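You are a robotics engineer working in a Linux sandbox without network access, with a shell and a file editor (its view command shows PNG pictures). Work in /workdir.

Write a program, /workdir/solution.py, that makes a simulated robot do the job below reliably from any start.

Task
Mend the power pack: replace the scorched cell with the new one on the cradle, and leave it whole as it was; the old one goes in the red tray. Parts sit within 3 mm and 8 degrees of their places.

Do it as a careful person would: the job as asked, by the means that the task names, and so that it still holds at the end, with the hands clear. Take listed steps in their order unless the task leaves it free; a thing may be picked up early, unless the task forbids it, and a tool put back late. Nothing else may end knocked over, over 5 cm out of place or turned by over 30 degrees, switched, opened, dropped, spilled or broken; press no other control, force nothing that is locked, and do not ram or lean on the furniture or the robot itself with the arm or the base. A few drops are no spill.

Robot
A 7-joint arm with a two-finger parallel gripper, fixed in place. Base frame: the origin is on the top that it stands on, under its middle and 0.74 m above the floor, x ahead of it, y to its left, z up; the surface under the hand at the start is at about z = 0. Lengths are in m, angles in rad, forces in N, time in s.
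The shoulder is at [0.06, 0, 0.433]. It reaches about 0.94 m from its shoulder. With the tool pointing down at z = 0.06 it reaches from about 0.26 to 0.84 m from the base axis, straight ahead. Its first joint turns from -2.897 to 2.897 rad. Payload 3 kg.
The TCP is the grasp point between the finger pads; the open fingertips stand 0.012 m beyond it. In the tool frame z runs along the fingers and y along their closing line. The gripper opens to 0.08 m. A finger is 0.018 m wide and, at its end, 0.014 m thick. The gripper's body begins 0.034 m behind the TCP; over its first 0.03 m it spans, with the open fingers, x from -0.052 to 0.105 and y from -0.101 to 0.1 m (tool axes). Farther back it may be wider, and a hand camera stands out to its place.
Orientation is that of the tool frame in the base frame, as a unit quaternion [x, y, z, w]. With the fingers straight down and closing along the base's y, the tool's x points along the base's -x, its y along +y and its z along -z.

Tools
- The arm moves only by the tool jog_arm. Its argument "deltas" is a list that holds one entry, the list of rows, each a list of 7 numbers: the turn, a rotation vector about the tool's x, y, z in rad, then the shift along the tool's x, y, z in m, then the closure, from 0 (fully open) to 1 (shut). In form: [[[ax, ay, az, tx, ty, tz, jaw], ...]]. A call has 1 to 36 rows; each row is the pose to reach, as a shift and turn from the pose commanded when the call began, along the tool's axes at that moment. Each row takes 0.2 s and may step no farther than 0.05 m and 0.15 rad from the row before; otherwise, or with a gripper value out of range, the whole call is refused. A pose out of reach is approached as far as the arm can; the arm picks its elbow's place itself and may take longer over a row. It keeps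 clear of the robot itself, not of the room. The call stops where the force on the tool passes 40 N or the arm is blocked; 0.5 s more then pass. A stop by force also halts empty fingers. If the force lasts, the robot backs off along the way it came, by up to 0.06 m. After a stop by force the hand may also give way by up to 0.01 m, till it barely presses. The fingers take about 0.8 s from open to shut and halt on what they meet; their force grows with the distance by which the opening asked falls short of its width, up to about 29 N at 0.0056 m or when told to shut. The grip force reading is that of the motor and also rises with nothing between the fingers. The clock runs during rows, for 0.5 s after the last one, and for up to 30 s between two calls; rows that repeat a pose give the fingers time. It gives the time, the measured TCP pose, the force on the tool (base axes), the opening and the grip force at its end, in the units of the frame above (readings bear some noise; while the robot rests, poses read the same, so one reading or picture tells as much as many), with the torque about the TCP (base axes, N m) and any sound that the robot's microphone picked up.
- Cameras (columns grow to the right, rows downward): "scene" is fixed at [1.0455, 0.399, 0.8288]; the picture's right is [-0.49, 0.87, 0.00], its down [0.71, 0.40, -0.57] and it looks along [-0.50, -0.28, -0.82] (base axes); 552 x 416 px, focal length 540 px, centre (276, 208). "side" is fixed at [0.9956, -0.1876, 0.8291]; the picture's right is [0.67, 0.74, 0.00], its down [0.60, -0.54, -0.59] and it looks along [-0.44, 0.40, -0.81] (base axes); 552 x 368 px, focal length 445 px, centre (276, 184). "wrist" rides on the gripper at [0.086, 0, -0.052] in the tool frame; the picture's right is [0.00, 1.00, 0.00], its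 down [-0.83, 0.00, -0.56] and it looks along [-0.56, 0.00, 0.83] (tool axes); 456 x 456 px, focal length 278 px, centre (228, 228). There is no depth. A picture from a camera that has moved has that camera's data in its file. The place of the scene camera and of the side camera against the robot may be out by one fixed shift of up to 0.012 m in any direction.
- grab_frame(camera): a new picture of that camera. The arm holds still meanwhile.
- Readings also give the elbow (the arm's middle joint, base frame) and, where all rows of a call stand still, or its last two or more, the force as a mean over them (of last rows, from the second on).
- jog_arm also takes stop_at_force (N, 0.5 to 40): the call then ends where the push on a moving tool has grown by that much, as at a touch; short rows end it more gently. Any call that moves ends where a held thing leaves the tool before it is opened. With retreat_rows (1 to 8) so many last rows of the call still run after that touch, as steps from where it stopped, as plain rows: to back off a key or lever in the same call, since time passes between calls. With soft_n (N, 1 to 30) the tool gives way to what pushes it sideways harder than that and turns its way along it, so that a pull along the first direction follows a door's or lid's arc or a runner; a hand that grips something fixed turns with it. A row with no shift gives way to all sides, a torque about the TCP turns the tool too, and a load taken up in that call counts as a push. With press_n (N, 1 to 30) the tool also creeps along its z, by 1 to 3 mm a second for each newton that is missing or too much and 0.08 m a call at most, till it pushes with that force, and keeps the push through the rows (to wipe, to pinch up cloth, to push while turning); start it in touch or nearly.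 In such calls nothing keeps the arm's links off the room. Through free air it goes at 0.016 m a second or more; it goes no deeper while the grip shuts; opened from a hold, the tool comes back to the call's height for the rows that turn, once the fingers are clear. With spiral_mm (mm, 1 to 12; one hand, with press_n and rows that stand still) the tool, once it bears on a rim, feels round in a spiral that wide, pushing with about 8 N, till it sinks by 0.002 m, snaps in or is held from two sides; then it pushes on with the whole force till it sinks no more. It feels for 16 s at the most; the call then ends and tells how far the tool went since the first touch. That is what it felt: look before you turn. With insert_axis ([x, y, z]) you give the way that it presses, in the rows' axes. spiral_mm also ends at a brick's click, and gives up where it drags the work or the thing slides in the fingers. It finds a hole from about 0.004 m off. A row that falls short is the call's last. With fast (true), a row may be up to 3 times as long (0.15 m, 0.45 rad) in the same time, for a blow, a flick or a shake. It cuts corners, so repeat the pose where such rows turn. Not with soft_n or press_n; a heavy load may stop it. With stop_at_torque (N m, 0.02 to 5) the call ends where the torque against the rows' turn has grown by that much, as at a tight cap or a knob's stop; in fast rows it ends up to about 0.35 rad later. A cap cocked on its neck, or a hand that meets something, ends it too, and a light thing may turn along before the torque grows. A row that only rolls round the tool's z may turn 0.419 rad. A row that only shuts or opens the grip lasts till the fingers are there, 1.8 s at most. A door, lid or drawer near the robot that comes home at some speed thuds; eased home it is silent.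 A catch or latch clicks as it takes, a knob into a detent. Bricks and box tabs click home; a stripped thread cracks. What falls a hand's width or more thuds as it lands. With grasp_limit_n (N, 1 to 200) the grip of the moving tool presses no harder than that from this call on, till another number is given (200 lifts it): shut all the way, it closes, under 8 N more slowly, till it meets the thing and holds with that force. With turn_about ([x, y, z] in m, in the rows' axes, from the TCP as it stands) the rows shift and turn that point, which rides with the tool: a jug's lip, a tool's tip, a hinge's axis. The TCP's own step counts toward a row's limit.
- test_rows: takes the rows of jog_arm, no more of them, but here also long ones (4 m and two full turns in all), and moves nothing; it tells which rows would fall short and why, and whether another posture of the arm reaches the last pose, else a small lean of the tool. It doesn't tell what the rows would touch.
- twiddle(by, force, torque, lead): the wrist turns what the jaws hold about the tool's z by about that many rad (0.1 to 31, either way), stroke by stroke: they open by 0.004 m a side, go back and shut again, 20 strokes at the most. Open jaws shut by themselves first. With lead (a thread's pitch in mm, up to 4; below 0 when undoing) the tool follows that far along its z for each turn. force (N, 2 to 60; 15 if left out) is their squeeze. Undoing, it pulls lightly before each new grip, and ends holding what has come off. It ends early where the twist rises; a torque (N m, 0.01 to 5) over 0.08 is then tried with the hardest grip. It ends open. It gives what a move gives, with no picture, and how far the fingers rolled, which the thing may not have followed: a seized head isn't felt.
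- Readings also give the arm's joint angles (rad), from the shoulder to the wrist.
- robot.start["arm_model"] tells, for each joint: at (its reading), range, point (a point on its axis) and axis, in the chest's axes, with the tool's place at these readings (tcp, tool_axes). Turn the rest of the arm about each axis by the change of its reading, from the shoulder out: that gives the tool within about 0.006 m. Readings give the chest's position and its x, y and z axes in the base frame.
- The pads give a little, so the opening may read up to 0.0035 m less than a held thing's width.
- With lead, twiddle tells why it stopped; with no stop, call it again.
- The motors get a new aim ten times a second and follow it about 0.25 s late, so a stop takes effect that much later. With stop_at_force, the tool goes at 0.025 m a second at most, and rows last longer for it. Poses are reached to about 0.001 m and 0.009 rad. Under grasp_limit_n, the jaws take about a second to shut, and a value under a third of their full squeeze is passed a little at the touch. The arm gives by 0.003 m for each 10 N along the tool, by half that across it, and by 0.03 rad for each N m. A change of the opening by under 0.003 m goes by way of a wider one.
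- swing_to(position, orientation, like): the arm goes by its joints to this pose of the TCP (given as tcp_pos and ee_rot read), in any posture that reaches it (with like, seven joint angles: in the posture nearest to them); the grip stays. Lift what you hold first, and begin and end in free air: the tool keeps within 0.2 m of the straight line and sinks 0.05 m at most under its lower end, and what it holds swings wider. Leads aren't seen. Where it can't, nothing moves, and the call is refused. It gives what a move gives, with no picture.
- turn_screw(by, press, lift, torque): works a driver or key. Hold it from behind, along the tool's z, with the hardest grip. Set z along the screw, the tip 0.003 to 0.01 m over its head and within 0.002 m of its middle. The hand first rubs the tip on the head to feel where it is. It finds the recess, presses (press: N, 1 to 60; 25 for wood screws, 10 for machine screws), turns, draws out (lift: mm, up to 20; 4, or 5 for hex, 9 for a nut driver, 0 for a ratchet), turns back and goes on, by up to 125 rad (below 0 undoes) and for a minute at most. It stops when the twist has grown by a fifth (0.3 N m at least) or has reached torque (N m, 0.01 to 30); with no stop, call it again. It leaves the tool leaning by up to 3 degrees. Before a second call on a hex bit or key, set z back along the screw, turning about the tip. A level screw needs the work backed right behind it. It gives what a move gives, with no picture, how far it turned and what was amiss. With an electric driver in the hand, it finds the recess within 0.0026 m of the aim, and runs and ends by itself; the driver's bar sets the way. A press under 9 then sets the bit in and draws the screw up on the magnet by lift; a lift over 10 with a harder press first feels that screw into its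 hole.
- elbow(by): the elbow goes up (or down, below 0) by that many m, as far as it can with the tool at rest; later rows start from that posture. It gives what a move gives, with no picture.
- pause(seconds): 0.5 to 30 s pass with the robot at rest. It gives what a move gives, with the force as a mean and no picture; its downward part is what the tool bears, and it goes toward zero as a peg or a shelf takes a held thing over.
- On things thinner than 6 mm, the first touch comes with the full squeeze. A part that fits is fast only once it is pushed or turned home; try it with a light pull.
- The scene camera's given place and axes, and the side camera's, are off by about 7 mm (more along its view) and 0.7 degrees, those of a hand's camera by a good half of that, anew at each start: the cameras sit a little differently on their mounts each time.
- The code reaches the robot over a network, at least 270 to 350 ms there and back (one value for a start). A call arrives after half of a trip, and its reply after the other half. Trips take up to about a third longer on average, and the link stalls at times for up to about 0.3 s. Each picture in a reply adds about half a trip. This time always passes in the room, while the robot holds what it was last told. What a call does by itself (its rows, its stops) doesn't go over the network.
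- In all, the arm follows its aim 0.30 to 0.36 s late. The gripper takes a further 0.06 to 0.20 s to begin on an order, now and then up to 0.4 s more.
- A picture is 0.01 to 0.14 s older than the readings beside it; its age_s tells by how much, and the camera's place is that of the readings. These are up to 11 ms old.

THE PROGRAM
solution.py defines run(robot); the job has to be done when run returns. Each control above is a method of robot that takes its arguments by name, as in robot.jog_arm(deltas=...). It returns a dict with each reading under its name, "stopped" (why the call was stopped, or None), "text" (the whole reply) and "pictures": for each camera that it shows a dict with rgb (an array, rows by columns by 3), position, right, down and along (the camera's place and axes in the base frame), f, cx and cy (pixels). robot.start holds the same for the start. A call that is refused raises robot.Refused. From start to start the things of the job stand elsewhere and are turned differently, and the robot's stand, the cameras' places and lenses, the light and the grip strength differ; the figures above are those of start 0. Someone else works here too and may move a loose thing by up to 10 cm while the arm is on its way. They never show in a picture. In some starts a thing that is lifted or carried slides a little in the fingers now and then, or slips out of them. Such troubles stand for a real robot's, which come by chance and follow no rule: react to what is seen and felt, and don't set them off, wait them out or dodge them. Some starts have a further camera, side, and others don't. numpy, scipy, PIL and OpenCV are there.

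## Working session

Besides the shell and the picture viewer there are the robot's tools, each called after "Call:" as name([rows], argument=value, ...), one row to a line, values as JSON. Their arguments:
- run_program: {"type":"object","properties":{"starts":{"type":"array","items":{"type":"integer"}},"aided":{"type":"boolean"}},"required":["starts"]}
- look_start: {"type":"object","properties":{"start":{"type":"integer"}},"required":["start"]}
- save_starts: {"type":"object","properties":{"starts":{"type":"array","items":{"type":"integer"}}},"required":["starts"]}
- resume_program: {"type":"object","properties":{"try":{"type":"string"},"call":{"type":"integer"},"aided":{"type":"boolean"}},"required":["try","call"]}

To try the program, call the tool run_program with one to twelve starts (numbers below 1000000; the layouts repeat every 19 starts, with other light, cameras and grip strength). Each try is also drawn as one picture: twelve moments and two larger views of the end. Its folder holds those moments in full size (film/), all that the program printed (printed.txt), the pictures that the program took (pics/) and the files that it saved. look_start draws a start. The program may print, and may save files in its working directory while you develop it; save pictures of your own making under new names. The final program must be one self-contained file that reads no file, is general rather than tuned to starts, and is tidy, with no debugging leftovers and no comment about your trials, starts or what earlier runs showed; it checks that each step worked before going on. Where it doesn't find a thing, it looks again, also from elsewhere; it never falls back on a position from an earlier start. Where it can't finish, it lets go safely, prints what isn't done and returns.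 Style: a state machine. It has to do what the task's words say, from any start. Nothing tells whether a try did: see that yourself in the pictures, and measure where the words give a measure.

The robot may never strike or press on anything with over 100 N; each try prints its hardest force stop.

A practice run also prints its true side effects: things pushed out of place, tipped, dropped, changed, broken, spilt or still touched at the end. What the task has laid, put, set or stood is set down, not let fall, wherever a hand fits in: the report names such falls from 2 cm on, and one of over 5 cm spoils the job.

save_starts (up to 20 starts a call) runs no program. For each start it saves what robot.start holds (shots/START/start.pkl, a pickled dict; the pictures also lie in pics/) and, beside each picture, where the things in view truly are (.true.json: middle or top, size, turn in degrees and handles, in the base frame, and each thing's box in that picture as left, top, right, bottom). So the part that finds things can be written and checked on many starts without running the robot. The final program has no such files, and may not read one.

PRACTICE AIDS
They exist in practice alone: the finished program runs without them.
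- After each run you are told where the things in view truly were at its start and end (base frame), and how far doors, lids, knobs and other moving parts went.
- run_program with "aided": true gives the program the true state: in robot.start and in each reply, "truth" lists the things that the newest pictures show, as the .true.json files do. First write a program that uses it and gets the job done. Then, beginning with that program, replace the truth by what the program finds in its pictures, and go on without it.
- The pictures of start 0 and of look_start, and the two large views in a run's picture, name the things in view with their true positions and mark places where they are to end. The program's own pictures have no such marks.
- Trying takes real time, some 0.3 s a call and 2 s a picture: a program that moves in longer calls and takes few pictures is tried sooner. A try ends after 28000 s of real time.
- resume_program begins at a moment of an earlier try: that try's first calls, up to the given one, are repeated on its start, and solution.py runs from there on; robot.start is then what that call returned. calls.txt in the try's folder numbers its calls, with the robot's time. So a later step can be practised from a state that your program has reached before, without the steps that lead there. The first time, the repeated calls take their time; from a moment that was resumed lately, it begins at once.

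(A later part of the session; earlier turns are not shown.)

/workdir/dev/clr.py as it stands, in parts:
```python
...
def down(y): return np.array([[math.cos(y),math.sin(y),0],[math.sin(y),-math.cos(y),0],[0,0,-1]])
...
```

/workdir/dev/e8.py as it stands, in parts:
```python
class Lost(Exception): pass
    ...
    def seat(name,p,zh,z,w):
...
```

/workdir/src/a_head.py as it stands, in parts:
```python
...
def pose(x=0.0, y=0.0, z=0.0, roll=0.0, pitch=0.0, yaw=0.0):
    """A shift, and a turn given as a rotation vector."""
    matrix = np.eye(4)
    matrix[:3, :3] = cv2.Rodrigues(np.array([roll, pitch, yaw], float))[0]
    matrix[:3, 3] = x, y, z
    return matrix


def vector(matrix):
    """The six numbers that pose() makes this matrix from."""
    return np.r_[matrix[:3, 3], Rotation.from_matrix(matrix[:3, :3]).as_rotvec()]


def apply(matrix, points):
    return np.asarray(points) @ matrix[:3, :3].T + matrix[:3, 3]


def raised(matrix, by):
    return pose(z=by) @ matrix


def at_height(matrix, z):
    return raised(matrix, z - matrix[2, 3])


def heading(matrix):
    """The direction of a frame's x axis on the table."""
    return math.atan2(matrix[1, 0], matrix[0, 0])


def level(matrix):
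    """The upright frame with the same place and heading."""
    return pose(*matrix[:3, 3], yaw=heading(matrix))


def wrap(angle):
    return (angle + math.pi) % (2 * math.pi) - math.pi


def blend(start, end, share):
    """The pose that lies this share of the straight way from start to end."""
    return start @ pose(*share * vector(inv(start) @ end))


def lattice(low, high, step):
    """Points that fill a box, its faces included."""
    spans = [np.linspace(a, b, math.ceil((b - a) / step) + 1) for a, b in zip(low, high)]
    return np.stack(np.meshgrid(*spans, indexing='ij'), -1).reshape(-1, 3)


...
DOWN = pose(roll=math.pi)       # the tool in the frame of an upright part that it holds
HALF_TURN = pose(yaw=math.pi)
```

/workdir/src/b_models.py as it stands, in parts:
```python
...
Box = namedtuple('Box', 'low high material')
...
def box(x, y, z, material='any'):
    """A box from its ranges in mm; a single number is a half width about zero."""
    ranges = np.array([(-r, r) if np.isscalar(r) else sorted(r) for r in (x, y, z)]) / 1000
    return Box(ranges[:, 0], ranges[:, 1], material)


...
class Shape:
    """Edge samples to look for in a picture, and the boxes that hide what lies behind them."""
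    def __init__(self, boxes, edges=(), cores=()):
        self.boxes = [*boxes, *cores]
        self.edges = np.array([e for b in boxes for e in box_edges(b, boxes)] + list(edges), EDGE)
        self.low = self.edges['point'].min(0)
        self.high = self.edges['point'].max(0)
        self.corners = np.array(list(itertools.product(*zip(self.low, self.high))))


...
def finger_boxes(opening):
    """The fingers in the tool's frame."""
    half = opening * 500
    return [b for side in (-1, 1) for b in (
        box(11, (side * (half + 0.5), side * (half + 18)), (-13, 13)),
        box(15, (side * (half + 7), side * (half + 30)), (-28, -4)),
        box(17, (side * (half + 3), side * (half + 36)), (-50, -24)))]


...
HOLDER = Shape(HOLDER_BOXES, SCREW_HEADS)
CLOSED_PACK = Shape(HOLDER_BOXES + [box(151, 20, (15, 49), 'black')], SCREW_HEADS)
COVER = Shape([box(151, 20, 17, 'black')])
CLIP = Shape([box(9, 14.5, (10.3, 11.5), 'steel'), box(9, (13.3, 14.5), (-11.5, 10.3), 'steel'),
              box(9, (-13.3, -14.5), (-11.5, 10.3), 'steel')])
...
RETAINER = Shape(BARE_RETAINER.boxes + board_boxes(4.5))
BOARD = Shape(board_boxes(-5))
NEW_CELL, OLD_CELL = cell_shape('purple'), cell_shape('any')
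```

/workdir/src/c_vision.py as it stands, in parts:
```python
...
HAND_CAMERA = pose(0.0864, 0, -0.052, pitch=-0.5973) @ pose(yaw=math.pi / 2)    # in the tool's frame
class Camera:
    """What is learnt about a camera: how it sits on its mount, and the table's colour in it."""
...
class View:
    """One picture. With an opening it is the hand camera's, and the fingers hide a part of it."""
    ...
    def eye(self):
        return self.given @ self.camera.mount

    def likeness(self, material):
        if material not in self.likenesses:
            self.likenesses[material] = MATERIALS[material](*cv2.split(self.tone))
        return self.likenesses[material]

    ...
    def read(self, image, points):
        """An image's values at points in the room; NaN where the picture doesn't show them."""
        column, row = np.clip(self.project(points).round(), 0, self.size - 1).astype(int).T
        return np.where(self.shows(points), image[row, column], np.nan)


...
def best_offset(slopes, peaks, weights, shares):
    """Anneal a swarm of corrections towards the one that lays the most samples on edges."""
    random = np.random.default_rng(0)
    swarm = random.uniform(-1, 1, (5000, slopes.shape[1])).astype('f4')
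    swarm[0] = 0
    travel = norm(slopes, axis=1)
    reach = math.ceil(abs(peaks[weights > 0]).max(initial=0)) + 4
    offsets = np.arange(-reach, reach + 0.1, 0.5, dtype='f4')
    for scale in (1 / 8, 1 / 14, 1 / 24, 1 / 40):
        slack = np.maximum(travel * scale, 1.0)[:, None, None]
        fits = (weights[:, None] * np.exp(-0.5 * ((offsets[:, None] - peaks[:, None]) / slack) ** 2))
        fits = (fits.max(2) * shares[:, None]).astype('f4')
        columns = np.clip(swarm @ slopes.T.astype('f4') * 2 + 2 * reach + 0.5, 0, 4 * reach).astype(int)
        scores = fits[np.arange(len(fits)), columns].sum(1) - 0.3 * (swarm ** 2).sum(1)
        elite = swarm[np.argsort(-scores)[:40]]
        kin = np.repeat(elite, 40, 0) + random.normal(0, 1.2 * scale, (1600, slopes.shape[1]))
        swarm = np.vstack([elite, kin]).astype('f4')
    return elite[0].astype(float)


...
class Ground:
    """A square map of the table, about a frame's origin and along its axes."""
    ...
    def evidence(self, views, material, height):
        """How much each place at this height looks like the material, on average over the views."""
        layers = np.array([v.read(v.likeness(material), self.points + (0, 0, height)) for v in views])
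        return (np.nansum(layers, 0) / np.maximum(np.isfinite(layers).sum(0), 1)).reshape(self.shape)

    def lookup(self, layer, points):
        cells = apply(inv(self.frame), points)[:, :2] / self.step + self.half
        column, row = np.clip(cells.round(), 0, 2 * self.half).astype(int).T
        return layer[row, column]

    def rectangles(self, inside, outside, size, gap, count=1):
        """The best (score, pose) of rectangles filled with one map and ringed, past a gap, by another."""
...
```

View /workdir/pics/a.png

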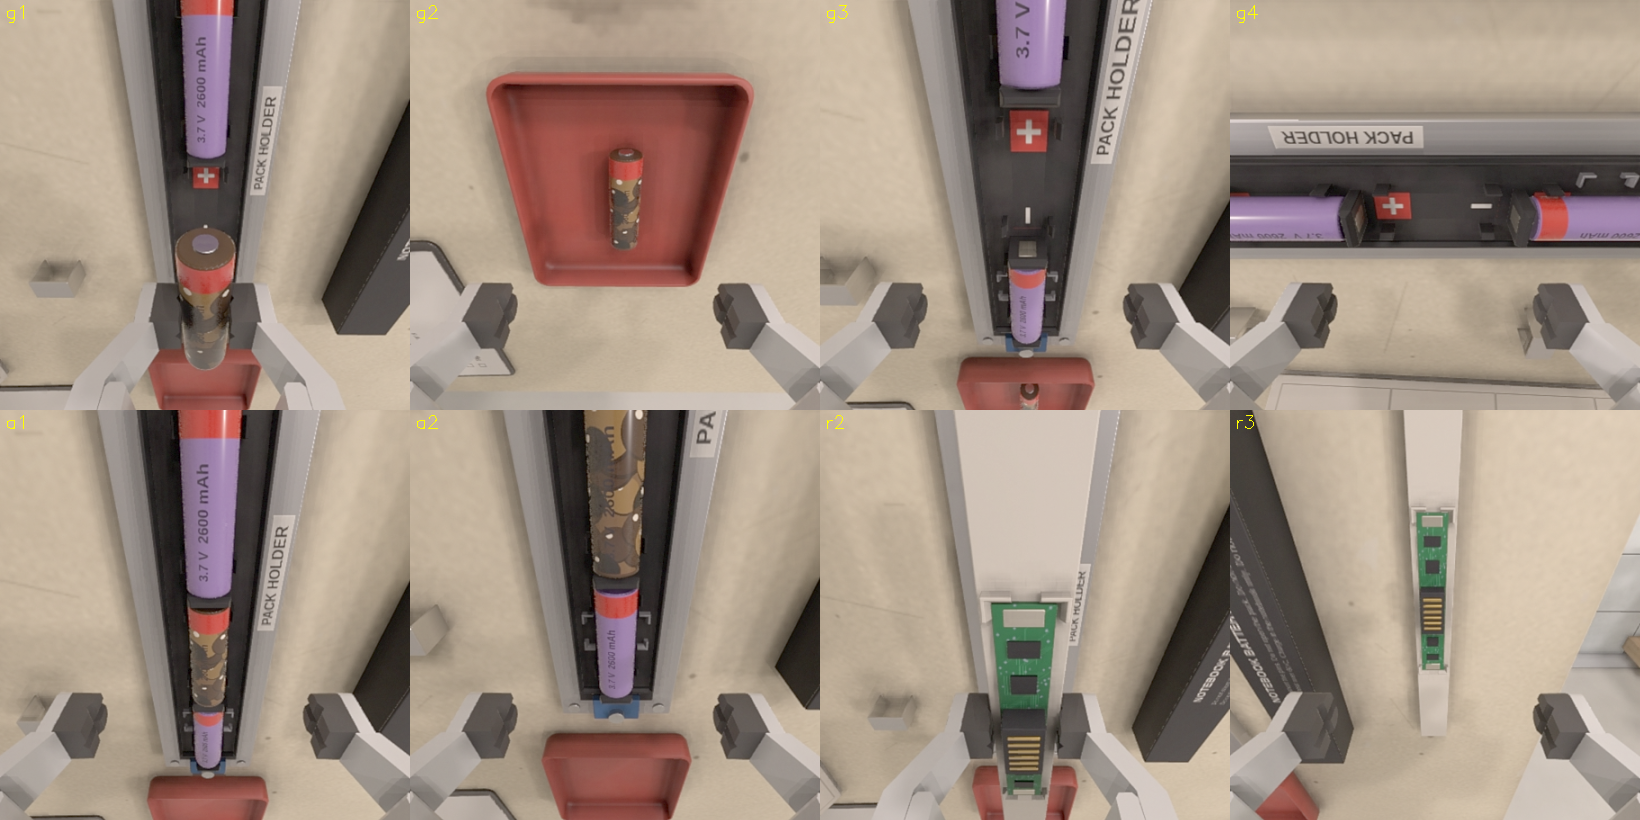

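```bash
cd /workdir && python3 - <<'E'
import re
s=open('src/c_vision.py').read()
s=s.replace("""        kin = np.repeat(elite, 40, 0) + random.normal(0, 1.2 * scale, (1600, slopes.shape[1]))
""","""        kin = np.repeat(elite, 40, 0) + random.normal(0, 1.2 * scale, (1600, slopes.shape[1]))
        kin[np.arange(0, 1600, 4), random.integers(0, slopes.shape[1], 400)] = random.uniform(-1, 1, 400)
""")
open('src/c_vision.py','w').write(s)
s=open('src/b_models.py').read()
s=s.replace("box(15, (side * (half + 7)","box(11, (side * (half + 7)")
open('src/b_models.py','w').write(s)
E
cat > src/d_arm.py <<'E'


# --------------------------------------------------------------------------------------------- arm

SHOULDER = np.array([0.06, 0.0])
FULL_OPENING = 0.08
WRIST_PLAY = 2.76       # how far the last joint may turn from the middle of its range


class Trouble(Exception):
    """Something is not where, or not as, it was believed to be."""


class Failure(Exception):
    """The job cannot be finished."""


def radius(place):
    return norm(place[:2, 3] - SHOULDER)


def azimuth(place):
    return math.atan2(*(place[:2, 3] - SHOULDER)[::-1])


def tilt(matrix):
    """The angle between a frame's z axis and the vertical, up or down."""
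    return math.acos(min(abs(matrix[2, 2]), 1))


def split(tool):
    """A tool pose as place, lean, and the heading that the last joint reaches without wrapping round."""
    hinge = np.cross((0, 0, -1), tool[:3, 2])
    lean = hinge / max(norm(hinge), 1e-9) * math.acos(np.clip(-tool[2, 2], -1, 1))
    middle = azimuth(tool) + 1.25 * math.pi
    return np.r_[tool[:3, 3], lean[:2], middle + wrap(heading(pose(0, 0, 0, *-lean) @ tool) - middle)]


def join(values):
    return pose(*values[:5]) @ pose(yaw=values[5]) @ DOWN


def wrist_turn(tool):
    """How far the last joint stands from the middle of its range."""
    return abs(split(tool)[5] - azimuth(tool) - 1.25 * math.pi)


def line(start, end, step=0.04):
    """Tool poses in short steps from start, which is left out, to end."""
    first, last = split(start), split(end)
    count = math.ceil(max(norm((last - first)[:3]) / step, norm((last - first)[3:]) / 0.13, 1))
    return [join(values) for values in np.linspace(first, last, count + 1)[1:]]


def hand_points(opening):
    """Points on the underside of the hand, its camera and its fingers, in the tool's frame."""
    half = opening / 2
    solids = [((-0.052, -0.101, -0.034), (0.052, 0.101, -0.034)),
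              ((0.052, -0.05, -0.034), (0.105, 0.05, -0.034)),
              ((-0.06, -0.06, -0.16), (0.06, 0.06, -0.16)),
              ((-0.011, half + 0.03, -0.012), (0.011, half + 0.03, -0.012)),
              ((-0.009, half, 0.012), (0.009, half + 0.014, 0.012))]
    points = np.vstack([lattice(low, high, 0.012) for low, high in solids])
    return np.unique(np.vstack([points, points * (1, -1, 1)]), axis=0)


class Arm:
    """The robot's calls in terms of tool poses, all in the frame that the hand camera reports."""

    def __init__(self, robot):
        self.robot, self.camera = robot, Camera()
        self.offsets = []           # the camera's account of the tool's place less the readings'
        self.sounds = ''
        self.opening = FULL_OPENING if robot.start['width'] > 0.075 else robot.start['width']
        self.note(robot.start)
        self.aim = self.tool
        self.first_view = self.view(robot.start['pictures']['wrist'])

    def note(self, reply):
        self.reading, self.width = np.array(reply['tcp_pos']), reply['width']
        self.tool = pose(*self.reading + (np.mean(self.offsets, 0) if self.offsets else 0))
        self.tool[:3, :3] = Rotation.from_quat(reply['ee_rot']).as_matrix()
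        self.sounds += str(reply.get('heard') or '')

    def view(self, picture, relearn=False):
        view = View(picture, self.camera, self.width, relearn)
        self.offsets.append(view.tool[:3, 3] - self.reading)
        self.tool = view.tool
        return view

    def look(self, relearn=False):
        reply = self.robot.grab_frame(camera='wrist')
        self.note(reply)
        return self.view(reply['pictures']['wrist'], relearn)

    def rows(self, path):
        closure = 1 - self.opening / FULL_OPENING
        steps = [vector(inv(self.aim) @ place).tolist() for place in path]
        return [[step[3:] + step[:3] + [closure] for step in steps]]

    def follow(self, path, **options):
        """Run through the poses. True if a force ended the run early."""
        for first in range(0, len(path), 20):
            part = path[first:first + 20]
            reply = self.robot.jog_arm(deltas=self.rows(part), **options)
            self.note(reply)
            miss = vector(inv(part[-1]) @ self.tool)
            if reply['stopped'] or norm(miss[:3]) > 0.004 or norm(miss[3:]) > 0.03:
                self.aim = self.tool
            else:
                self.aim = blend(part[-1], self.tool, 0.3)
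            if 'left the tool' in (reply['stopped'] or ''):
                raise Trouble('the part left the fingers')
            if reply['stopped']:
                return True
        return False

    def travel(self, path):
        """Run through free air, and come to rest at the last pose."""
        if self.follow(path + path[-1:]) or norm((self.tool - path[-1])[:3, 3]) > 0.02:
            raise Trouble('the arm did not get through')

    def feel(self, goal, force):
        """Go slowly and straight towards the goal. True if it met something on the way."""
        return self.follow(line(self.aim, goal, 0.01), stop_at_force=force)

    def settle(self, goal, within, tries=4):
        """Close in on a nearby pose until the tool is within so many metres of it, and square."""
        for _ in range(tries):
            miss = vector(inv(goal) @ self.tool)
            if abs(miss * (1, 1, 0.3, 0.03, 0.06, 0.12)).max() < within or self.feel(goal, 8):
                break

    def set_fingers(self, opening, **options):
        self.opening = opening
        self.follow([self.aim] * 3, **options)

    def reaches(self, *goals):
        """Whether the arm gets to these poses, one after the other."""
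        if any(wrist_turn(goal) > WRIST_PLAY for goal in goals):
            return False
        if all(0.3 < radius(goal) < 0.7 and goal[2, 3] < 0.3 and tilt(goal) < 0.4 for goal in goals):
            return True
        way = line(self.aim, raised(goals[0], 0.05), 0.2)
        try:
            reply = self.robot.test_rows(deltas=self.rows([*way[len(way) // 2::4], *goals]))
        except self.robot.Refused:
            return False
        return not reply.get('would fall short')
E
cat dev/clr.py; cat runs/014_start2/printed.txt | head -20
```

```text
import numpy as np,math,pickle,cv2
from maps import truth
from scipy.spatial.transform import Rotation as Rot
from scipy.spatial import cKDTree
def grid(lo,hi,st=0.008):
    return np.stack(np.meshgrid(*[np.linspace(a,b,int((b-a)/st)+2) for a,b in zip(lo,hi)]),-1).reshape(-1,3)
hand=np.vstack([grid((-.035,-.101,-.11),(.035,.101,-.034)),grid((.03,-.02,-.085),(.105,.02,-.036)),grid((-.055,-.055,-.25),(.055,.055,-.1))])
def down(y): return np.array([[math.cos(y),math.sin(y),0],[math.sin(y),-math.cos(y),0],[0,0,-1]])
for s in range(19):
    T=truth(s)
    for k in (19,):
        for n,t in truth(s+k).items(): T.setdefault(n,t)
    if 'leaflet' not in T: print(s,'no leaflet'); continue
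    L=T['leaflet']; a=math.radians(L['yaw']); ex=np.array([math.cos(a),math.sin(a),0]); ey=np.array([-ex[1],ex[0],0]); c=np.array(L['centre'])*[1,1,0]
    u,v=np.meshgrid(np.linspace(-.21,.21,100),np.linspace(0,1,80)); F=(c+u[...,None]*ex+(-.0965+.134*v[...,None])*ey+v[...,None]*[0,0,.265]).reshape(-1,3); tr=cKDTree(F)
    d=lambda p,R:round(tr.query(hand@R.T+p)[0].min()*1000)
    C=T['cell']; y=math.radians(C['yaw']); p=np.array(C['centre'])+[0,0,.007]
    P=T['battery cover']; py=math.radians(P['yaw']); pe=np.array([math.cos(py),math.sin(py),0]); pc=np.array(P['centre'])*[1,1,0]
    az=math.atan2(p[1],p[0]-.06)
    print(s,'pack',[d(pc+pe*x+[0,0,.032],down(py)) for x in(-.1065,0,.1065,.14)],'cell',np.round(p[:2],3),'r %.3f'%np.hypot(p[0]-.06,p[1]),'rel yaw',round((math.degrees(y-az))%360-180),[[d(p,down(y+f)@Rot.from_rotvec([r,0,0]).as_matrix()) for r in(-.25,0,.25)] for f in(0,math.pi)])
ims=[]
for s,k in((0,'side'),(2,'scene'),(15,'scene'),(5,'side')):
    p=pickle.load(open(f'../shots/{s}/start.pkl','rb'))['pictures'][k]
    u,v=np.meshgrid(np.arange(-0.3,0.3,0.0013),np.arange(0.3,-0.3,-0.0013)); P=np.dstack([u,v,0*u+.1]); q=P-p['position']; z=q@p['along']
    im=cv2.remap(p['rgb'][:,:,::-1],(q@p['right']/z*p['f']+p['cx']).astype('f4'),(q@p['down']/z*p['f']+p['cy']).astype('f4'),1); im=(255*(im/255.)**.7).astype('u1')
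    for m in range(-2,3): w=int((m*.1+.3)/.0013); im[w,::3]=(0,255,255); im[::3,w]=(0,255,255)
    ims.append(im)
cv2.imwrite('../pics/a.png',np.hstack(ims))
{'name': 'cell', 'centre': [0.235, 0.039, 0.009], 'size': [0.065, 0.018, 0.018], 'yaw': 73.0, 'tilt': 0, 'foot_top_z': [0.0, 0.018]}
{'stopped': None, 'text': "would fall short: row 2 (row 2: the arm would meet the robot's body; short by 0.028 m and 0.0 rad; no clear posture reaches the last pose from here; it does with the tool turned by [0.07, 0.244, 0.0] rad about the base axes)", 'would fall short': "row 2 (row 2: the arm would meet the robot's body; short by 0.028 m and 0.0 rad; no clear posture reaches the last pose from here; it does with the tool turned by [0.07, 0.244, 0.0] rad about the base axes)", 'truth': [{'name': 'cell', 'centre': [0.235, 0.039, 0.009], 'size': [0.065, 0.018, 0.018], 'yaw': 73.0, 'tilt': 0, 'foot_top_z': [0.0, 0.018]}, {'name': 'battery cover', 'centre': [0.435, 0.131, 0.032], 'size': [0.302, 0.04, 0.034], 'yaw': -135.0, 'tilt': 0, 'foot_top_z': [0.015, 0.049]}, {'name': 'scrap', 'top': [0.644, 0.339, 0.004], 'size': [0.134, 0.114], 'yaw': -135.0}, {'name': 'cradle', 'centre': [0.226, -0.057, 0.008], 'size': [0.096, 0.064, 0.015], 'yaw': -135.0, 'tilt': 0, 'foot_top_z': [0.0, 0.015]}, {'name': 'red tray', 'centre': [0.644, 0.339, 0.011], 'size': [0.14, 0.12, 0.022], 'yaw': -135.0, 'tilt': 0, 'foot_top_z': [0.0, 0.022]}, {'name': 'leaflet', 'centre': [0.686, -0.019, 0.133], 'size': [0.42, 0.193, 0.265], 'yaw': -125.0, 'tilt': 0, 'foot_top_z': [0.0, 0.265]}]}
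0 0 row 2 (row 2: the arm would meet the robot's body; short by 0.028 m and 0.0 rad; no clear posture reaches the last pose from here; it does with the tool turned by [0.07,  ose from here; it does with the tool turned by [0.07, 0.244, 0.0] rad about the base axes)
0 0.3 None every row is in reach
30 0 row 2 (row 2: the arm would meet the robot's body; short by 0.034 m and 0.0 rad; no clear posture reaches the last pose from here; it does with the tool turned by [-0.052 e from here; it does with the tool turned by [-0.052, 0.262, 0.0] rad about the base axes)
30 0.3 None every row is in reach
60 0 row 2 (row 2: the arm would meet the robot's body; short by 0.017 m and 0.0 rad; no clear posture reaches the last pose from here; it does with the tool turned by [-0.175 e from here; it does with the tool turned by [-0.175, 0.192, 0.0] rad about the base axes)
60 0.3 None every row is in reach
90 0 row 2 (row 2: the arm would meet the robot's body; short by 0.031 m and 0.0 rad; no clear posture reaches the last pose from here; it does with the tool turned by [0.07,  ose from here; it does with the tool turned by [0.07, 0.244, 0.0] rad about the base axes)
90 0.3 None every row is in reach
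120 0 row 2 (row 2: joint 4, 6 at its end (1 is at the shoulder); short by 0.079 m and 0.0 rad; no clear posture reaches the last pose from here; it does with the tool turned b e from here; it does with the tool turned by [-0.052, 0.262, 0.0] rad about the base axes)
120 0.3 None every row is in reach
150 0 row 2 (row 2: the arm would meet the robot's body; short by 0.006 m and 0.0 rad; no clear posture reaches the last pose from here; it does with the tool turned by [-0.175 e from here; it does with the tool turned by [-0.175, 0.192, 0.0] rad about the base axes)
150 0.3 None every row is in reach
180 0 row 2 (row 2: the arm would meet the robot's body; short by 0.032 m and 0.0 rad; no clear posture reaches the last pose from here; it does with the tool turned by [-0.122 e from here; it does with the tool turned by [-0.122, 0.227, 0.0] rad about the base axes)
180 0.3 None every row is in reach
210 0 row 2 (row 2: the arm would meet the robot's body; short by 0.06 m and 0.0 rad; no clear posture reaches the last pose from here; it does with the tool turned by [-0.052, e from here; it does with the tool turned by [-0.052, 0.262, 0.0] rad about the base axes)
210 0.3 None every row is in reach
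240 0 None every row is in reach
240 0.3 None every row is in reach
```

```bash
cd /workdir && python3 - <<'E'
s=open('src/b_models.py').read()
s=s.replace("""        self.corners = np.array(list(itertools.product(*zip(self.low, self.high))))
""","""        self.hull = list(boxes) or [Box(self.low, self.high, 'any')]
        self.corners = corners(self.low, self.high)
""")
s=s.replace("""NEW_CELL, OLD_CELL =""","""BAYS = Shape([box(149, 10, (15, 33))])
TRAY = Shape([box(70, 60, (0, 22), 'red')])
NEW_CELL, OLD_CELL =""")
open('src/b_models.py','w').write(s)
s=open('src/a_head.py').read()
s=s.replace('''def lattice(''','''def corners(low, high):
    return np.array(list(itertools.product(*zip(low, high))))


def lattice(''')
open('src/a_head.py','w').write(s)
E
cat > src/e_bench.py <<'E'


# ------------------------------------------------------------------------------------------- bench

class Thing:
    """Something on the bench, and where it was last seen."""

    def __init__(self, name, shape, place=None):
        self.name, self.shape, self.place = name, shape, place


class Part(Thing):
    """A thing that the hand moves.

    seat is its pose in the pack and spot its first choice of a place on the table. It is gripped
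    across its y, the TCP standing over its middle by rise. It goes into its seat in stages, pausing
    at the given heights.
    """

    def __init__(self, name, shape, material, width, rise, seat, spot, stages=(), snaps=False):
        super().__init__(name, shape, seat)
        self.material, self.width, self.rise = material, width, rise
        self.seat, self.spot, self.stages, self.snaps = seat, spot, stages, snaps
        self.opening = width + 0.018
        self.is_cell = shape in (NEW_CELL, OLD_CELL)
        self.held = None            # its pose in the tool's frame while it is held
        self.stray = False          # whether it may lie other than flat

    def points(self):
        return lattice(self.shape.low, self.shape.high, 0.012)


class Bench:
    """The pack's surroundings: where the table is bare, and what the hand has to keep clear of."""

    def __init__(self, pack, views):
        self.pack, self.things = pack, []
        self.ground = ground = Ground(pack, 0.6, 0.01)
        self.bare = ground.evidence(views, 'table', 0) > 0.5
        strip = lattice((-0.2, 0.1, 0), (0.1, 0.3, 0), 0.01)
        room = {side: ground.lookup(self.bare, apply(pack, strip * (1, side, 1))).mean()
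                for side in (-1, 1)}
        self.side = max(room, key=room.get)
        self.tall = self.carve(views)
        self.tall[self.side * apply(inv(pack), ground.points)[:, 1].reshape(ground.shape) > -0.06] = 0

    def carve(self, views):
        """Bounds on the height of things: the air is free where a view sees the table through it."""
        heights = np.full(len(self.ground.points), 0.3, 'f4')
        for view in views:
            flat = sum(view.likeness(material) for material in ('table', 'red', 'blue', 'purple'))
            flat = cv2.erode(cv2.medianBlur(flat, 5), np.ones((3, 3)))
            for height in np.arange(0, 0.3, 0.01):
                free = view.read(flat, self.ground.points + (0, 0, height)) > 0.6
                heights[free] = np.minimum(heights[free], height)
        return cv2.morphologyEx(heights.reshape(self.ground.shape), cv2.MORPH_CLOSE, np.ones((3, 3)))

    def admit(self, tool, opening):
        """Take note that the hand has room at this pose."""
        points = apply(tool, hand_points(opening))
        column, row = self.ground.cells(points)
        bounds = np.full(self.tall.shape, 1, 'f4')
        np.minimum.at(bounds, (row, column), np.maximum(points[:, 2] - 0.007, 0))
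        self.tall = np.minimum(self.tall, cv2.erode(bounds, np.ones((3, 3))))

    def tops(self, points, margin, skip=()):
        """The height of whatever stands within a margin of each point."""
        tops = self.ground.lookup(self.tall, points).astype(float)
        for thing in self.things:
            if thing in skip or thing.place is None:
                continue
            upright = at_height(level(thing.place), 0)
            local = apply(inv(upright), points)[:, :2]
            for solid in thing.shape.hull:
                box_corners = apply(inv(upright) @ thing.place, corners(solid.low, solid.high))
                low, high = box_corners.min(0), box_corners.max(0)
                over = ((local > low[:2] - margin) & (local < high[:2] + margin)).all(1)
                tops[over] = np.maximum(tops[over], high[2])
        return tops

    def depths(self, tools, body, margin, skip=(), floor=0.0):
        """How far points that ride with the tool reach into things, at each of the tool's poses."""
        points = np.vstack([apply(tool, body) for tool in tools])
        depths = np.maximum(self.tops(points, margin, skip), floor) - points[:, 2]
        return depths.reshape(len(tools), -1).max(1)

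    def lifts(self, tools, opening, load=None):
        """How much higher each tool pose has to be for the hand and its load to pass freely."""
        body = hand_points(opening)
        if load:
            body = np.vstack([body, apply(load.held, load.points())])
        return np.maximum(self.depths(tools, body, 0.012, [load], 0.014) + 0.006, 0)

    def cleared(self, tool, opening, load=None):
        return raised(tool, self.lifts([tool], opening, load)[0])

    def aside(self, tool, x):
        """The tool moved, without turning, to this x on the pack's free side."""
        moved = tool.copy()
        moved[:2, 3] = apply(self.pack, (x, self.side * 0.06, 0))[:2]
        return moved

    def route(self, start, goal, opening, load=None):
        """The lowest free way, direct or by the free side, that rises and sinks only once."""
        here, there = (apply(inv(self.pack), end[:3, 3])[0] for end in (start, goal))
        turn = [self.aside(start, there), self.aside(goal, there)]
        ways = []
        for detour in ([], turn, [self.aside(start, here), *turn]):
            if any(wrist_turn(stop) > WRIST_PLAY or not 0.26 < radius(stop) < 0.76 for stop in detour):
                continue
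            stops = [start, *detour, goal]
            path = [start] + [tool for leg in zip(stops, stops[1:])
                              for tool in line(*leg, 0.02 if load else 0.04)]
            needs = np.array([tool[2, 3] for tool in path]) + self.lifts(path, opening, load)
            needs = np.max([needs, np.r_[needs[1:], 0], np.r_[0, needs[:-1]]], 0)
            heights = np.minimum(np.maximum.accumulate(needs), np.maximum.accumulate(needs[::-1])[::-1])
            ways.append((heights.max() + 0.001 * len(path), [*map(at_height, path, heights)]))
        path = min(ways, key=lambda way: way[0])[1]
        stops = [start, path[0], *path, path[-1], goal]
        return [tool for leg in zip(stops, stops[1:]) for tool in line(*leg, 0.045)]

    def free_spot(self, part):
        """The pose on bare table, with room for the fingers, nearest to the part's first choice."""
        size = part.shape.high[:2] + (0.012, 0.024)
        print_ = lattice((*-size, 0), (*size, 0), 0.01)
        spots = [self.pack @ pose(x, self.side * y, -part.shape.low[2]) for x, y, _ in sorted(
            lattice((-0.24, 0.06, 0), (0.16, 0.3, 0), 0.01), key=lambda p: norm(p[:2] - part.spot))]
        for spot in spots:
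            points = apply(spot, print_)
            if (0.3 < radius(spot) < 0.72 and self.ground.lookup(self.bare, points).mean() > 0.97
                    and not self.tops(points, 0, [part]).any()):
                return spot
        raise Failure(f'there is no room on the table for the {part.name}')
E
python3 - <<'E'
s=open('/workdir/src/c_vision.py').read()
s=s.replace("""    def lookup(self, layer, points):
        cells = apply(inv(self.frame), points)[:, :2] / self.step + self.half
        column, row = np.clip(cells.round(), 0, 2 * self.half).astype(int).T
        return layer[row, column]
""","""    def cells(self, points):
        cells = apply(inv(self.frame), points)[:, :2] / self.step + self.half
        return np.clip(cells.round(), 0, 2 * self.half).astype(int).T

    def lookup(self, layer, points):
        column, row = self.cells(points)
        return layer[row, column]
""")
open('/workdir/src/c_vision.py','w').write(s)
E
cat > src/f_job.py <<'E'


# --------------------------------------------------------------------------------------------- job

BAY_PLACES = (-0.1065, -0.0355, 0.0355, 0.1065)
FOUND = 0.55            # the share of a part's edges that a picture has to show


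def overhead(x, y, z, turn=0.0):
    """A tool pose that has the camera at this place, looking down and a little away from the robot."""
    spot = pose(x, y, z)
    spot[:2, 3] = SHOULDER + (spot[:2, 3] - SHOULDER) * np.clip(radius(spot), 0.34, 0.62) / radius(spot)
    return (spot @ pose(yaw=azimuth(spot) + math.pi + turn) @ DOWN @ pose(pitch=0.35)
            @ pose(*-HAND_CAMERA[:3, 3]))


def apart(shape, first, second):
    """The farthest that a corner of a shape moves from one pose to another."""
    return norm(apply(first, shape.corners) - apply(second, shape.corners), axis=1).max()


def share_of(views, material, points):
    """How much these points in the room look like a material."""
    values = np.concatenate([view.read(view.likeness(material), points) for view in views])
    return np.nansum(values) / max(np.isfinite(values).sum(), 1)


def red_end_first(views, place):
    """A cell's pose, turned end for end if its red band lies behind."""
    band = lattice((0.023, -0.003, 0.008), (0.029, 0.003, 0.008), 0.002)
    return max((place, place @ HALF_TURN), key=lambda way: share_of(views, 'red', apply(way, band)))


class Job:
    """The state machine. Each state is a method that returns the next state."""

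    def __init__(self, robot):
        self.robot, self.arm = robot, Arm(robot)
        self.bench = self.part = self.goal = None
        self.steps = []
        self.setbacks = self.misses = self.searches = 0

    def run(self):
        state = self.survey
        while state:
            try:
                state = state()
            except (Trouble, self.robot.Refused) as trouble:
                print(f'Setback: {trouble}.')
                self.setbacks += 1
                state = self.recover if self.setbacks < 25 else self.give_up
            except Failure as failure:
                print(f'Stopping: {failure}.')
                state = self.give_up

    # ---- helpers

    def load(self):
        return self.part if self.part and self.part.held is not None else None

    def go(self, goal):
        """Take the hand, and its load, to the goal or as near over it as is free."""
        arm, bench, load = self.arm, self.bench, self.load()
        arm.travel(bench.route(arm.aim, bench.cleared(goal, arm.opening, load), arm.opening, load))

    def look_from(self, tool):
        self.go(tool)
        return self.arm.look()

    def blockers(self, part):
        return [(thing.shape, thing.place) for thing in self.bench.things
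                if thing not in (part, self.bays, self.tray) and thing.place is not None]

    def lookout(self, part, grip):
        """A tool pose over a grip from which the camera sees the part's near end well."""
        ahead = max(part.shape.high[0] - 0.06, 0)
        return raised(grip @ pose(ahead), 0.07)

    def choose_grip(self, part):
        """The tool pose for gripping a part that is in reach, has room, and suits the part's goal."""
        flipped = (part.seat[:3, 0] @ self.bench.pack[:3, 0]) < 0
        shifts = np.array([0, -1, 1, -2, 2]) * min(part.shape.high[0] / 4, 0.012)
        grips, costs = [], []
        for turn, pitch, roll, shift in itertools.product(
                (0, math.pi), (0, -0.15, 0.15, -0.3, 0.3, -0.45, 0.45),
                (0, -0.15, 0.15) if part.is_cell else (0,), shifts):
            hold = pose(shift, 0, part.rise, pitch=pitch) @ pose(roll=roll) @ pose(yaw=turn) @ DOWN
            grips.append(part.place @ hold)
            costs.append(3 * abs(pitch) + 2 * abs(roll) + 25 * abs(shift) + 0.2 * (bool(turn) != flipped))
        depths = self.bench.depths(grips, hand_points(part.opening), 0.002, [part, self.bays])
        seated = apart(part.shape, part.place, part.seat) < 0.004
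        costs = np.array(costs) + (0 if seated else 100 * np.clip(depths + 0.001, 0, 0.05))
        for index in np.argsort(costs)[:120]:
            if self.arm.reaches(grips[index]):
                return grips[index]
        raise Failure(f'the {part.name} is out of reach')

    def check_hold(self):
        """See how the part sits between the fingers."""
        arm, part = self.arm, self.part
        view = arm.look()
        if abs(arm.width - part.width) > 0.003:
            raise Trouble(f'the {part.name} is not in the fingers')
        along = 0.006 if part is not self.cover else 0
        fit = align([view], part.shape, arm.tool @ part.held, (along, 0.0005, 0.01, 0.003, 0.12, 0.003),
                    self.blockers(part))
        if fit.support > FOUND:
            part.held = inv(arm.tool) @ fit.pose
        part.place = arm.tool @ part.held

    def let_go(self):
        arm, part = self.arm, self.part
        part.place, part.held = arm.tool @ part.held, None
        arm.set_fingers(part.opening)

    # ---- states

    def survey(self):
        """Find the pack, and map the table round it from above."""
        arm = self.arm
        views = [View(picture, Camera()) for name, picture in self.robot.start['pictures'].items()
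                 if name != 'wrist']
        ground = Ground(pose(*SHOULDER), 0.8, 0.005)
        seen = views + [arm.first_view]
        pack = ground.rectangles(ground.evidence(seen, 'black', 0.035), ground.evidence(seen, 'table', 0),
                                 (0.31, 0.045), 0.035)[0][1]
        if pack[:2, 0] @ (SHOULDER - pack[:2, 3]) < 0:
            pack = pack @ HALF_TURN
        arm.opening = FULL_OPENING
        arm.travel(line(arm.aim, at_height(arm.aim, 0.39)))
        above = []
        for x, y in ((0.17, -0.22), (-0.08, -0.24), (-0.08, 0.24), (0.17, 0.22)):
            arm.travel(line(arm.aim, overhead(*apply(pack, (x, y, 0.47)))))
            above.append(arm.look(relearn=not above))
        fit = align(above, CLOSED_PACK, pack, (0.03, 0.03, 0, 0, 0, 0.07))
        self.bench = Bench(fit.pose, above + views)
        self.overview = above
        return self.calibrate

    def calibrate(self):
        """Learn the pack's exact pose and the hand camera's seat on its mount from close views."""
        arm, bench = self.arm, self.bench
        across = bench.side * 1.3
        views = [self.look_from(bench.pack @ pose(x, bench.side * y, z, yaw=turn) @ DOWN)
                 for x, y, z, turn in ((0.05, 0, 0.25, 0), (0.08, 0.03, 0.15, across),
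                                       (-0.1, 0.03, 0.15, across), (-0.17, 0, 0.11, 0), (0.105, 0, 0.11, 0))]
        for shift, turn in ((0.008, 0.015), (0.002, 0.005)):
            fit = align(views, CLOSED_PACK, bench.pack, (shift, shift, 0, 0, 0, turn, *[shift] * 3, *[turn] * 3))
            bench.pack, arm.camera.mount = fit.pose, arm.camera.mount @ fit.mount
        if fit.support < FOUND:
            raise Trouble('the pack is not where it seemed to be')
        return self.take_stock

    def take_stock(self):
        """List the parts and the steps, and find the new cell and the tray."""
        bench, pack = self.bench, self.bench.pack
        self.cover = Part('cover', COVER, 'black', 0.0396, 0.006, pack @ pose(z=0.032), (-0.02, 0.205),
                          (0.007,), True)
        clips = [Part('clip', CLIP, 'steel', 0.0285, 0.0075, pack @ pose(x, 0, 0.0265), (x / 2, 0.14),
                      (0.024, 0.006), True) for x in (0.1065, -0.1065)]
        self.retainer = Part('retainer', RETAINER, 'cream', 0.0233, 0.0083, pack @ pose(z=0.0315),
                             (-0.01, 0.082), (0.009,))
        self.old = Part('scorched cell', OLD_CELL, 'red', 0.0174, 0.0075, None, (-0.2, 0.1))
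        self.new = Part('new cell', NEW_CELL, 'purple', 0.0174, 0.0075, None, (-0.2, 0.1), (0.02,))
        self.bays, self.tray = Thing('cells', BAYS, pack), Thing('tray', TRAY)
        ground = Ground(pack, 0.5, 0.004)
        table = ground.evidence(self.overview, 'table', 0)
        self.tray.place = ground.rectangles(ground.evidence(self.overview, 'red', 0.015), table,
                                            (0.14, 0.12), 0.01)[0][1]
        spot = ground.rectangles(ground.evidence(self.overview, 'purple', 0.012), table,
                                 (0.052, 0.014), 0.016)[0][1]
        self.new.place, self.new.stray = red_end_first(self.overview, raised(spot, 0.009)), True
        closing = [self.retainer, *clips, self.cover]
        bench.things = [Thing('holder', HOLDER, pack), self.bays, self.tray, self.old, self.new, *closing]
        self.steps = [(part, 'aside') for part in reversed(closing)]
        self.steps += [(self.old, 'tray'), (self.new, 'seat')] + [(part, 'seat') for part in closing]
        return self.next_step

    def next_step(self):
        if not self.steps:
            return self.finish
        self.part, self.goal = self.steps[0]
        self.misses = self.searches = 0
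        if self.part.seat is None:
            return self.inspect_cells if self.part is self.old else self.read_polarity
        return self.locate

    def step_done(self):
        self.steps.pop(0)
        return self.next_step

    def inspect_cells(self):
        """The scorched cell is the one that has lost its purple."""
        pack = self.bench.pack
        views = [self.look_from(pack @ pose(x, 0, 0.14) @ DOWN) for x in (0.08, -0.06)]
        top = lattice((-0.018, -0.003, 0.032), (0.018, 0.003, 0.032), 0.002)
        shares = sorted((share_of(views, 'purple', apply(pack @ pose(x), top)), x) for x in BAY_PLACES)
        if shares[0][0] > 0.7 * shares[1][0]:
            raise Trouble('no one cell stands out as scorched')
        self.old.seat = self.old.place = red_end_first(views, pack @ pose(shares[0][1], 0, 0.024))
        return self.locate

    def read_polarity(self):
        """The new cell's red end goes to the red plus mark in the empty bay."""
        bay = self.old.seat
        view = self.look_from(self.bench.pack @ pose((inv(self.bench.pack) @ bay)[0, 3], 0, 0.1) @ DOWN)
        mark = lattice((0.015, -0.005, -0.0085), (0.024, 0.005, -0.0085), 0.001)
        shares = [share_of([view], 'red', apply(way, mark)) for way in (bay, bay @ HALF_TURN)]
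        self.new.seat = bay @ HALF_TURN if shares[1] > shares[0] + 0.2 else bay
        return self.locate

    def locate(self):
        """Look at the part from just over its grip."""
        arm, part = self.arm, self.part
        lookout = self.lookout(part, self.choose_grip(part))
        arm.opening = FULL_OPENING
        if part.stray:
            views = [self.look_from(lookout @ pose(y=y, z=-0.02)) for y in (-0.035, 0.035)]
            if part is self.new:
                part.place = red_end_first(views, part.place)
            spread = (0.015, 0.015, 0.008, 0 if part.is_cell else 0.15, 0.15, 0.2)
        else:
            views, spread = [self.look_from(lookout)], (0.006, 0.006, 0, 0, 0, 0.05)
        fit = align(views, part.shape, part.place, spread, self.blockers(part))
        if fit.support < FOUND:
            return self.search
        part.place = fit.pose
        return self.grasp

    def grasp(self):
        arm, bench, part = self.arm, self.bench, self.part
        grip = self.choose_grip(part)
        bench.admit(grip, part.opening)
        arm.opening = part.opening
        self.go(grip)
        arm.settle(at_height(grip, arm.aim[2, 3]), 0.0012)
        if arm.feel(grip, 6) and arm.tool[2, 3] > grip[2, 3] + 0.003:
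            raise Trouble(f'the fingers met something over the {part.name}')
        arm.settle(grip, 0.001, 2)
        arm.set_fingers(0.0)
        if abs(arm.width - part.width) > 0.002:
            raise Trouble(f'the fingers did not close on the {part.name}')
        held = vector(inv(arm.tool @ DOWN) @ part.place)
        part.held = DOWN @ pose(*held * (1, 0, 1, 1, 1, 1))
        return self.lift

    def lift(self):
        arm, part = self.arm, self.part
        top = self.bench.cleared(arm.aim, arm.width, part)
        if part.snaps and arm.follow(line(arm.aim, raised(arm.aim, 0.006), 0.003)):
            raise Trouble(f'the {part.name} does not come off')
        arm.travel(line(arm.aim, top, 0.02))
        self.check_hold()
        return self.carry

    def carry(self):
        """Take the part to just over its goal."""
        arm, bench, part = self.arm, self.bench, self.part
        if self.goal == 'seat':
            self.target = part.seat
        elif self.goal == 'aside':
            self.target = bench.free_spot(part)
        else:
            self.target = self.tray_spot()
        tool = self.target @ inv(part.held)
        if self.goal == 'seat' and (tilt(tool) > 0.17 or not arm.reaches(tool)):
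            return self.regrip
        bench.admit(tool, part.opening)
        self.go(tool)
        return self.insert if self.goal == 'seat' else self.set_down

    def tray_spot(self):
        """A pose in the tray for the held cell that the arm reaches."""
        tray, part = self.tray.place, self.part
        inward = pose(*tray[:3, 3], yaw=azimuth(tray) + math.pi)
        ahead = HALF_TURN if part.held[0, 0] < 0 else np.eye(4)
        for shift, lean in ((0, 0), (0.012, 0), (0.022, 0), (0.02, 0.15), (0.02, 0.3), (0.02, 0.5)):
            spot = inward @ pose(shift, 0, 0.013 + 0.03 * lean, pitch=lean) @ ahead
            tool = spot @ inv(part.held)
            if self.arm.reaches(raised(tool, 0.03), raised(tool, -0.006)):
                return spot
        raise Failure('the tray is out of reach')

    def regrip(self):
        """Put the part on the table, to take it afresh from there."""
        self.steps.insert(0, (self.part, 'aside'))
        self.goal = 'aside'
        return self.carry

    def set_down(self):
        arm, part = self.arm, self.part
        self.check_hold()
        tool = self.target @ inv(part.held)
        arm.feel(raised(tool, -0.012), 3)
        self.let_go()
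        part.place = at_height(level(part.place), self.target[2, 3])
        part.stray = part.is_cell
        arm.travel(line(arm.aim, raised(arm.aim, 0.04)))
        return self.step_done

    def insert(self):
        """Lower the part into its seat, squaring it up at each stage."""
        arm, part = self.arm, self.part
        self.check_hold()
        tool, top = part.seat @ inv(part.held), arm.aim[2, 3]
        arm.sounds = ''
        for height in part.stages:
            if arm.feel(raised(tool, height), 4):
                break
            arm.settle(raised(tool, height), 0.0005)
        else:
            arm.feel(raised(tool, -0.004), 8)
        gap = arm.tool[2, 3] - tool[2, 3]
        if 'snap' in arm.sounds if part.snaps else gap < 0.0012:
            self.let_go()
            return self.verify
        self.misses += 1
        arm.travel(line(arm.aim, at_height(tool, top), 0.02))
        if self.misses % 6 == 0:
            self.setbacks += 4
            return self.regrip
        return self.insert

    def verify(self):
        """See that the part lies in its seat."""
        arm, part = self.arm, self.part
        arm.travel(line(arm.aim, raised(arm.aim, 0.04)))
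        view = self.look_from(self.lookout(part, at_height(level(arm.aim), part.seat[2, 3] + part.rise) @ DOWN))
        fit = align([view], part.shape, part.seat, (0.004, 0.004, 0.004, 0, 0.03, 0.02), self.blockers(part))
        part.place, part.stray = fit.pose, False
        return self.step_done

    def recover(self):
        return self.give_up

    def search(self):
        raise Failure(f'the {self.part.name} is lost')

    def finish(self):
        self.arm.travel(line(self.arm.aim, raised(self.arm.aim, 0.06)))
        print('The pack is mended.')

    def give_up(self):
        print('Not done: ' + ', '.join(f'{part.name} to {goal}' for part, goal in self.steps))


def run(robot):
    Job(robot).run()
E
cat > src/z_hook.py <<'E'


# ---- DEV HOOK
import pickle as _pickle, time as _time, traceback as _tb
_L = dict(truth=[], t=0, n=0, calls=0, log=[], job=None, state='')
def _mm(v, n=1): return ' '.join(f'{x*1000:.{n}f}' for x in v)
_NAMES = {'cover': 'battery cover', 'clip': 'steel clip', 'retainer': 'cell retainer', 'scorched cell': 'scorched cell', 'new cell': 'cell', 'board': 'circuit board'}
def _true(name, near):
    c = [t for t in _L['truth'] if 'centre' in t and (t['name'] == _NAMES.get(name, name) or name == 'board' and 'board' in t['name'] and 'clip' not in t['name'])]
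    return min(c, key=lambda t: norm(np.array(t['centre']) - near[:3, 3])) if c else None
def _off():
    a = _L['job'].arm
    return np.mean(a.offsets, 0)
def _cmp(name, place):
    t = _true(name, place)
    if t is None: return ''
    T = pose(*np.array(t['centre']) + _off(), yaw=math.radians(t['yaw']))
    d = inv(level(place)) @ T
    return f"true-est[{_mm(d[:3,3])} yaw {math.degrees(wrap(heading(d))):.1f} tilt {t['tilt']}]"
def _pk(place):
    j = _L['job']
    if j.bench is None: return ''
    v = vector(inv(j.bench.pack) @ place)
    return f'({_mm(v[:3])} | {_mm(v[3:], 0)})'
class _Robot:
    def __init__(s, r): s.r = r; s.start = r.start; s.Refused = r.Refused
    def __getattr__(s, k):
        f = getattr(s.r, k)
        def call(**kw):
            o = f(**kw); _L['calls'] += 1
            if 'truth' in o: _L['truth'] = o['truth']
            _L['t'] = o.get('time', _L['t'])
            if k == 'grab_frame':
                _L['n'] += 1
                j = _L['job']
                _L['log'].append(dict(n=_L['n'], call=_L['calls'], state=_L['state'], part=j.part and j.part.name, truth=o.get('truth'), width=o.get('width'), camera=kw['camera'], tcp=o.get('tcp_pos')))
            if o.get('stopped') and 'changed by as much' not in o['stopped']: print(f"      STOP call {_L['calls']} t {_L['t']}: {o['stopped'][:100]} w {o['width']}")
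            if o.get('heard'): print('      heard', o['heard'])
            return o
        return call
_align = align
def align(views, shape, guess, spread, blockers=(), axes=None):
    t0 = _time.process_time(); f = _align(views, shape, guess, spread, blockers, axes); j = _L['job']
    name = j.part.name if j.part else 'cover'
    if _L['state'] != 'search' or f.support > 0.45:
        print(f"      fit#{_L['n']} {f.support:.2f} moved[{_mm(vector(inv(guess) @ f.pose))}] {_pk(f.pose)} {_cmp(name, f.pose)}" + (f' mount {_mm(vector(j.arm.camera.mount @ f.mount))}' if len(spread) > 6 else ''))
    return f
def _wrap_state(name):
    f = getattr(Job, name)
    def g(self):
        _L['state'] = name
        if name not in ('next_step', 'step_done'): print(f"{_L['t']:6.1f} c{_L['calls']} {name} {self.part.name if self.part else ''} {self.goal or ''}")
        r = f(self)
        if name == 'take_stock':
            print('      side', self.bench.side, 'cell', _pk(self.new.place), _cmp('new cell', self.new.place), 'tray', _pk(self.tray.place))
        if name == 'grasp' and self.part.held is not None: print('      held', _mm(vector(DOWN @ self.part.held)), 'w', self.arm.width)
        return r
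    g.__name__ = name
    setattr(Job, name, g)
_src = [n for n in vars(Job) if callable(getattr(Job, n))]
for _n in _src[_src.index('survey'):]:
    if getattr(Job, _n).__code__.co_argcount == 1 and _n not in ('tray_spot',): _wrap_state(_n)
_feel = Arm.feel
def _feel2(self, goal, force):
    r = _feel(self, goal, force)
    if r: print(f"      touch {force} at {_mm((inv(level(goal)) @ self.tool)[:3, 3])} from goal")
    return r
Arm.feel = _feel2
def run(robot):
    r = _Robot(robot); _L['truth'] = robot.start.get('truth', [])
    j = Job.__new__(Job); _L['job'] = j; j.__init__(r)
    try: j.run()
    except Exception: print(_tb.format_exc())
    print('END t', _L['t'], 'calls', _L['calls'], 'pics', _L['n'], 'setbacks', j.setbacks)
    _pickle.dump(dict(log=_L['log'], pack=j.bench and j.bench.pack, mount=j.arm.camera.mount, offset=_off(), tall=j.bench and j.bench.tall, bare=j.bench and j.bench.bare, frame=j.bench and j.bench.ground.frame), open('log.pkl', 'wb'))
E
cat > mk.sh <<'E'
#!/bin/sh
# mk.sh [dev]
cd /workdir
if [ "$1" = dev ]; then cat src/[a-z]_*.py > solution.py; else cat src/[a-y]_*.py > solution.py; fi
python3 -c "import solution" && wc -l solution.py; rm -rf __pycache__
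E
chmod +x mk.sh && ./mk.sh dev
```

```text
1166 solution.py
```

Call:
run_program(starts=[0], aided=true)

```text
start 0: the program ran to its end; ended at 5 s after 3 calls; force stops 0; side effects: none; picture: runs/015_start0/film.png
truly, at the start (base frame, m): cell middle [0.318, -0.06, 0.009], turned 108.0 degrees; battery cover middle [0.5, 0.135, 0.032], turned 180.0 degrees; scrap top [0.795, 0.135, 0.004], turned 180.0 degrees; cradle middle [0.22, 0.15, 0.008], turned 180.0 degrees
truly, at the end (base frame, m): cell middle [0.318, -0.06, 0.009], turned 108.0 degrees; battery cover middle [0.5, 0.135, 0.032], turned 180.0 degrees; scrap top [0.795, 0.135, 0.004], turned 180.0 degrees
   0.0 c0 survey  
Traceback (most recent call last):
  File "solution.py", line 1163, in run
    try: j.run()
         ~~~~~^^
  File "solution.py", line 790, in run
    state = state()
  File "solution.py", line 1144, in g
    r = f(self)
  File "solution.py", line 877, in survey
    above.append(arm.look(relearn=not above))
                 ~~~~~~~~^^^^^^^^^^^^^^^^^^^
  File "solution.py", line 554, in look
    self.note(reply)
    ~~~~~~~~~^^^^^^^
  File "solution.py", line 541, in note
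    self.reading, self.width = np.array(reply['tcp_pos']), reply['width']
                                        ~~~~~^^^^^^^^^^^
KeyError: 'tcp_pos'

END t 4.6 calls 3 pics 1 setbacks 0
```

```bash
cd /workdir && python3 - <<'E'
s=open('src/d_arm.py').read()
s=s.replace("""        reply = self.robot.grab_frame(camera='wrist')
        self.note(reply)
        return self.view(reply['pictures']['wrist'], relearn)
""","""        return self.view(self.robot.grab_frame(camera='wrist')['pictures']['wrist'], relearn)
""")
open('src/d_arm.py','w').write(s)
s=open('src/z_hook.py').read()
s=s.replace("width=o.get('width')","width=j.arm.width").replace("tcp=o.get('tcp_pos')","tcp=j.arm.reading")
open('src/z_hook.py','w').write(s)
E
./mk.sh dev
```

```text
1164 solution.py
```

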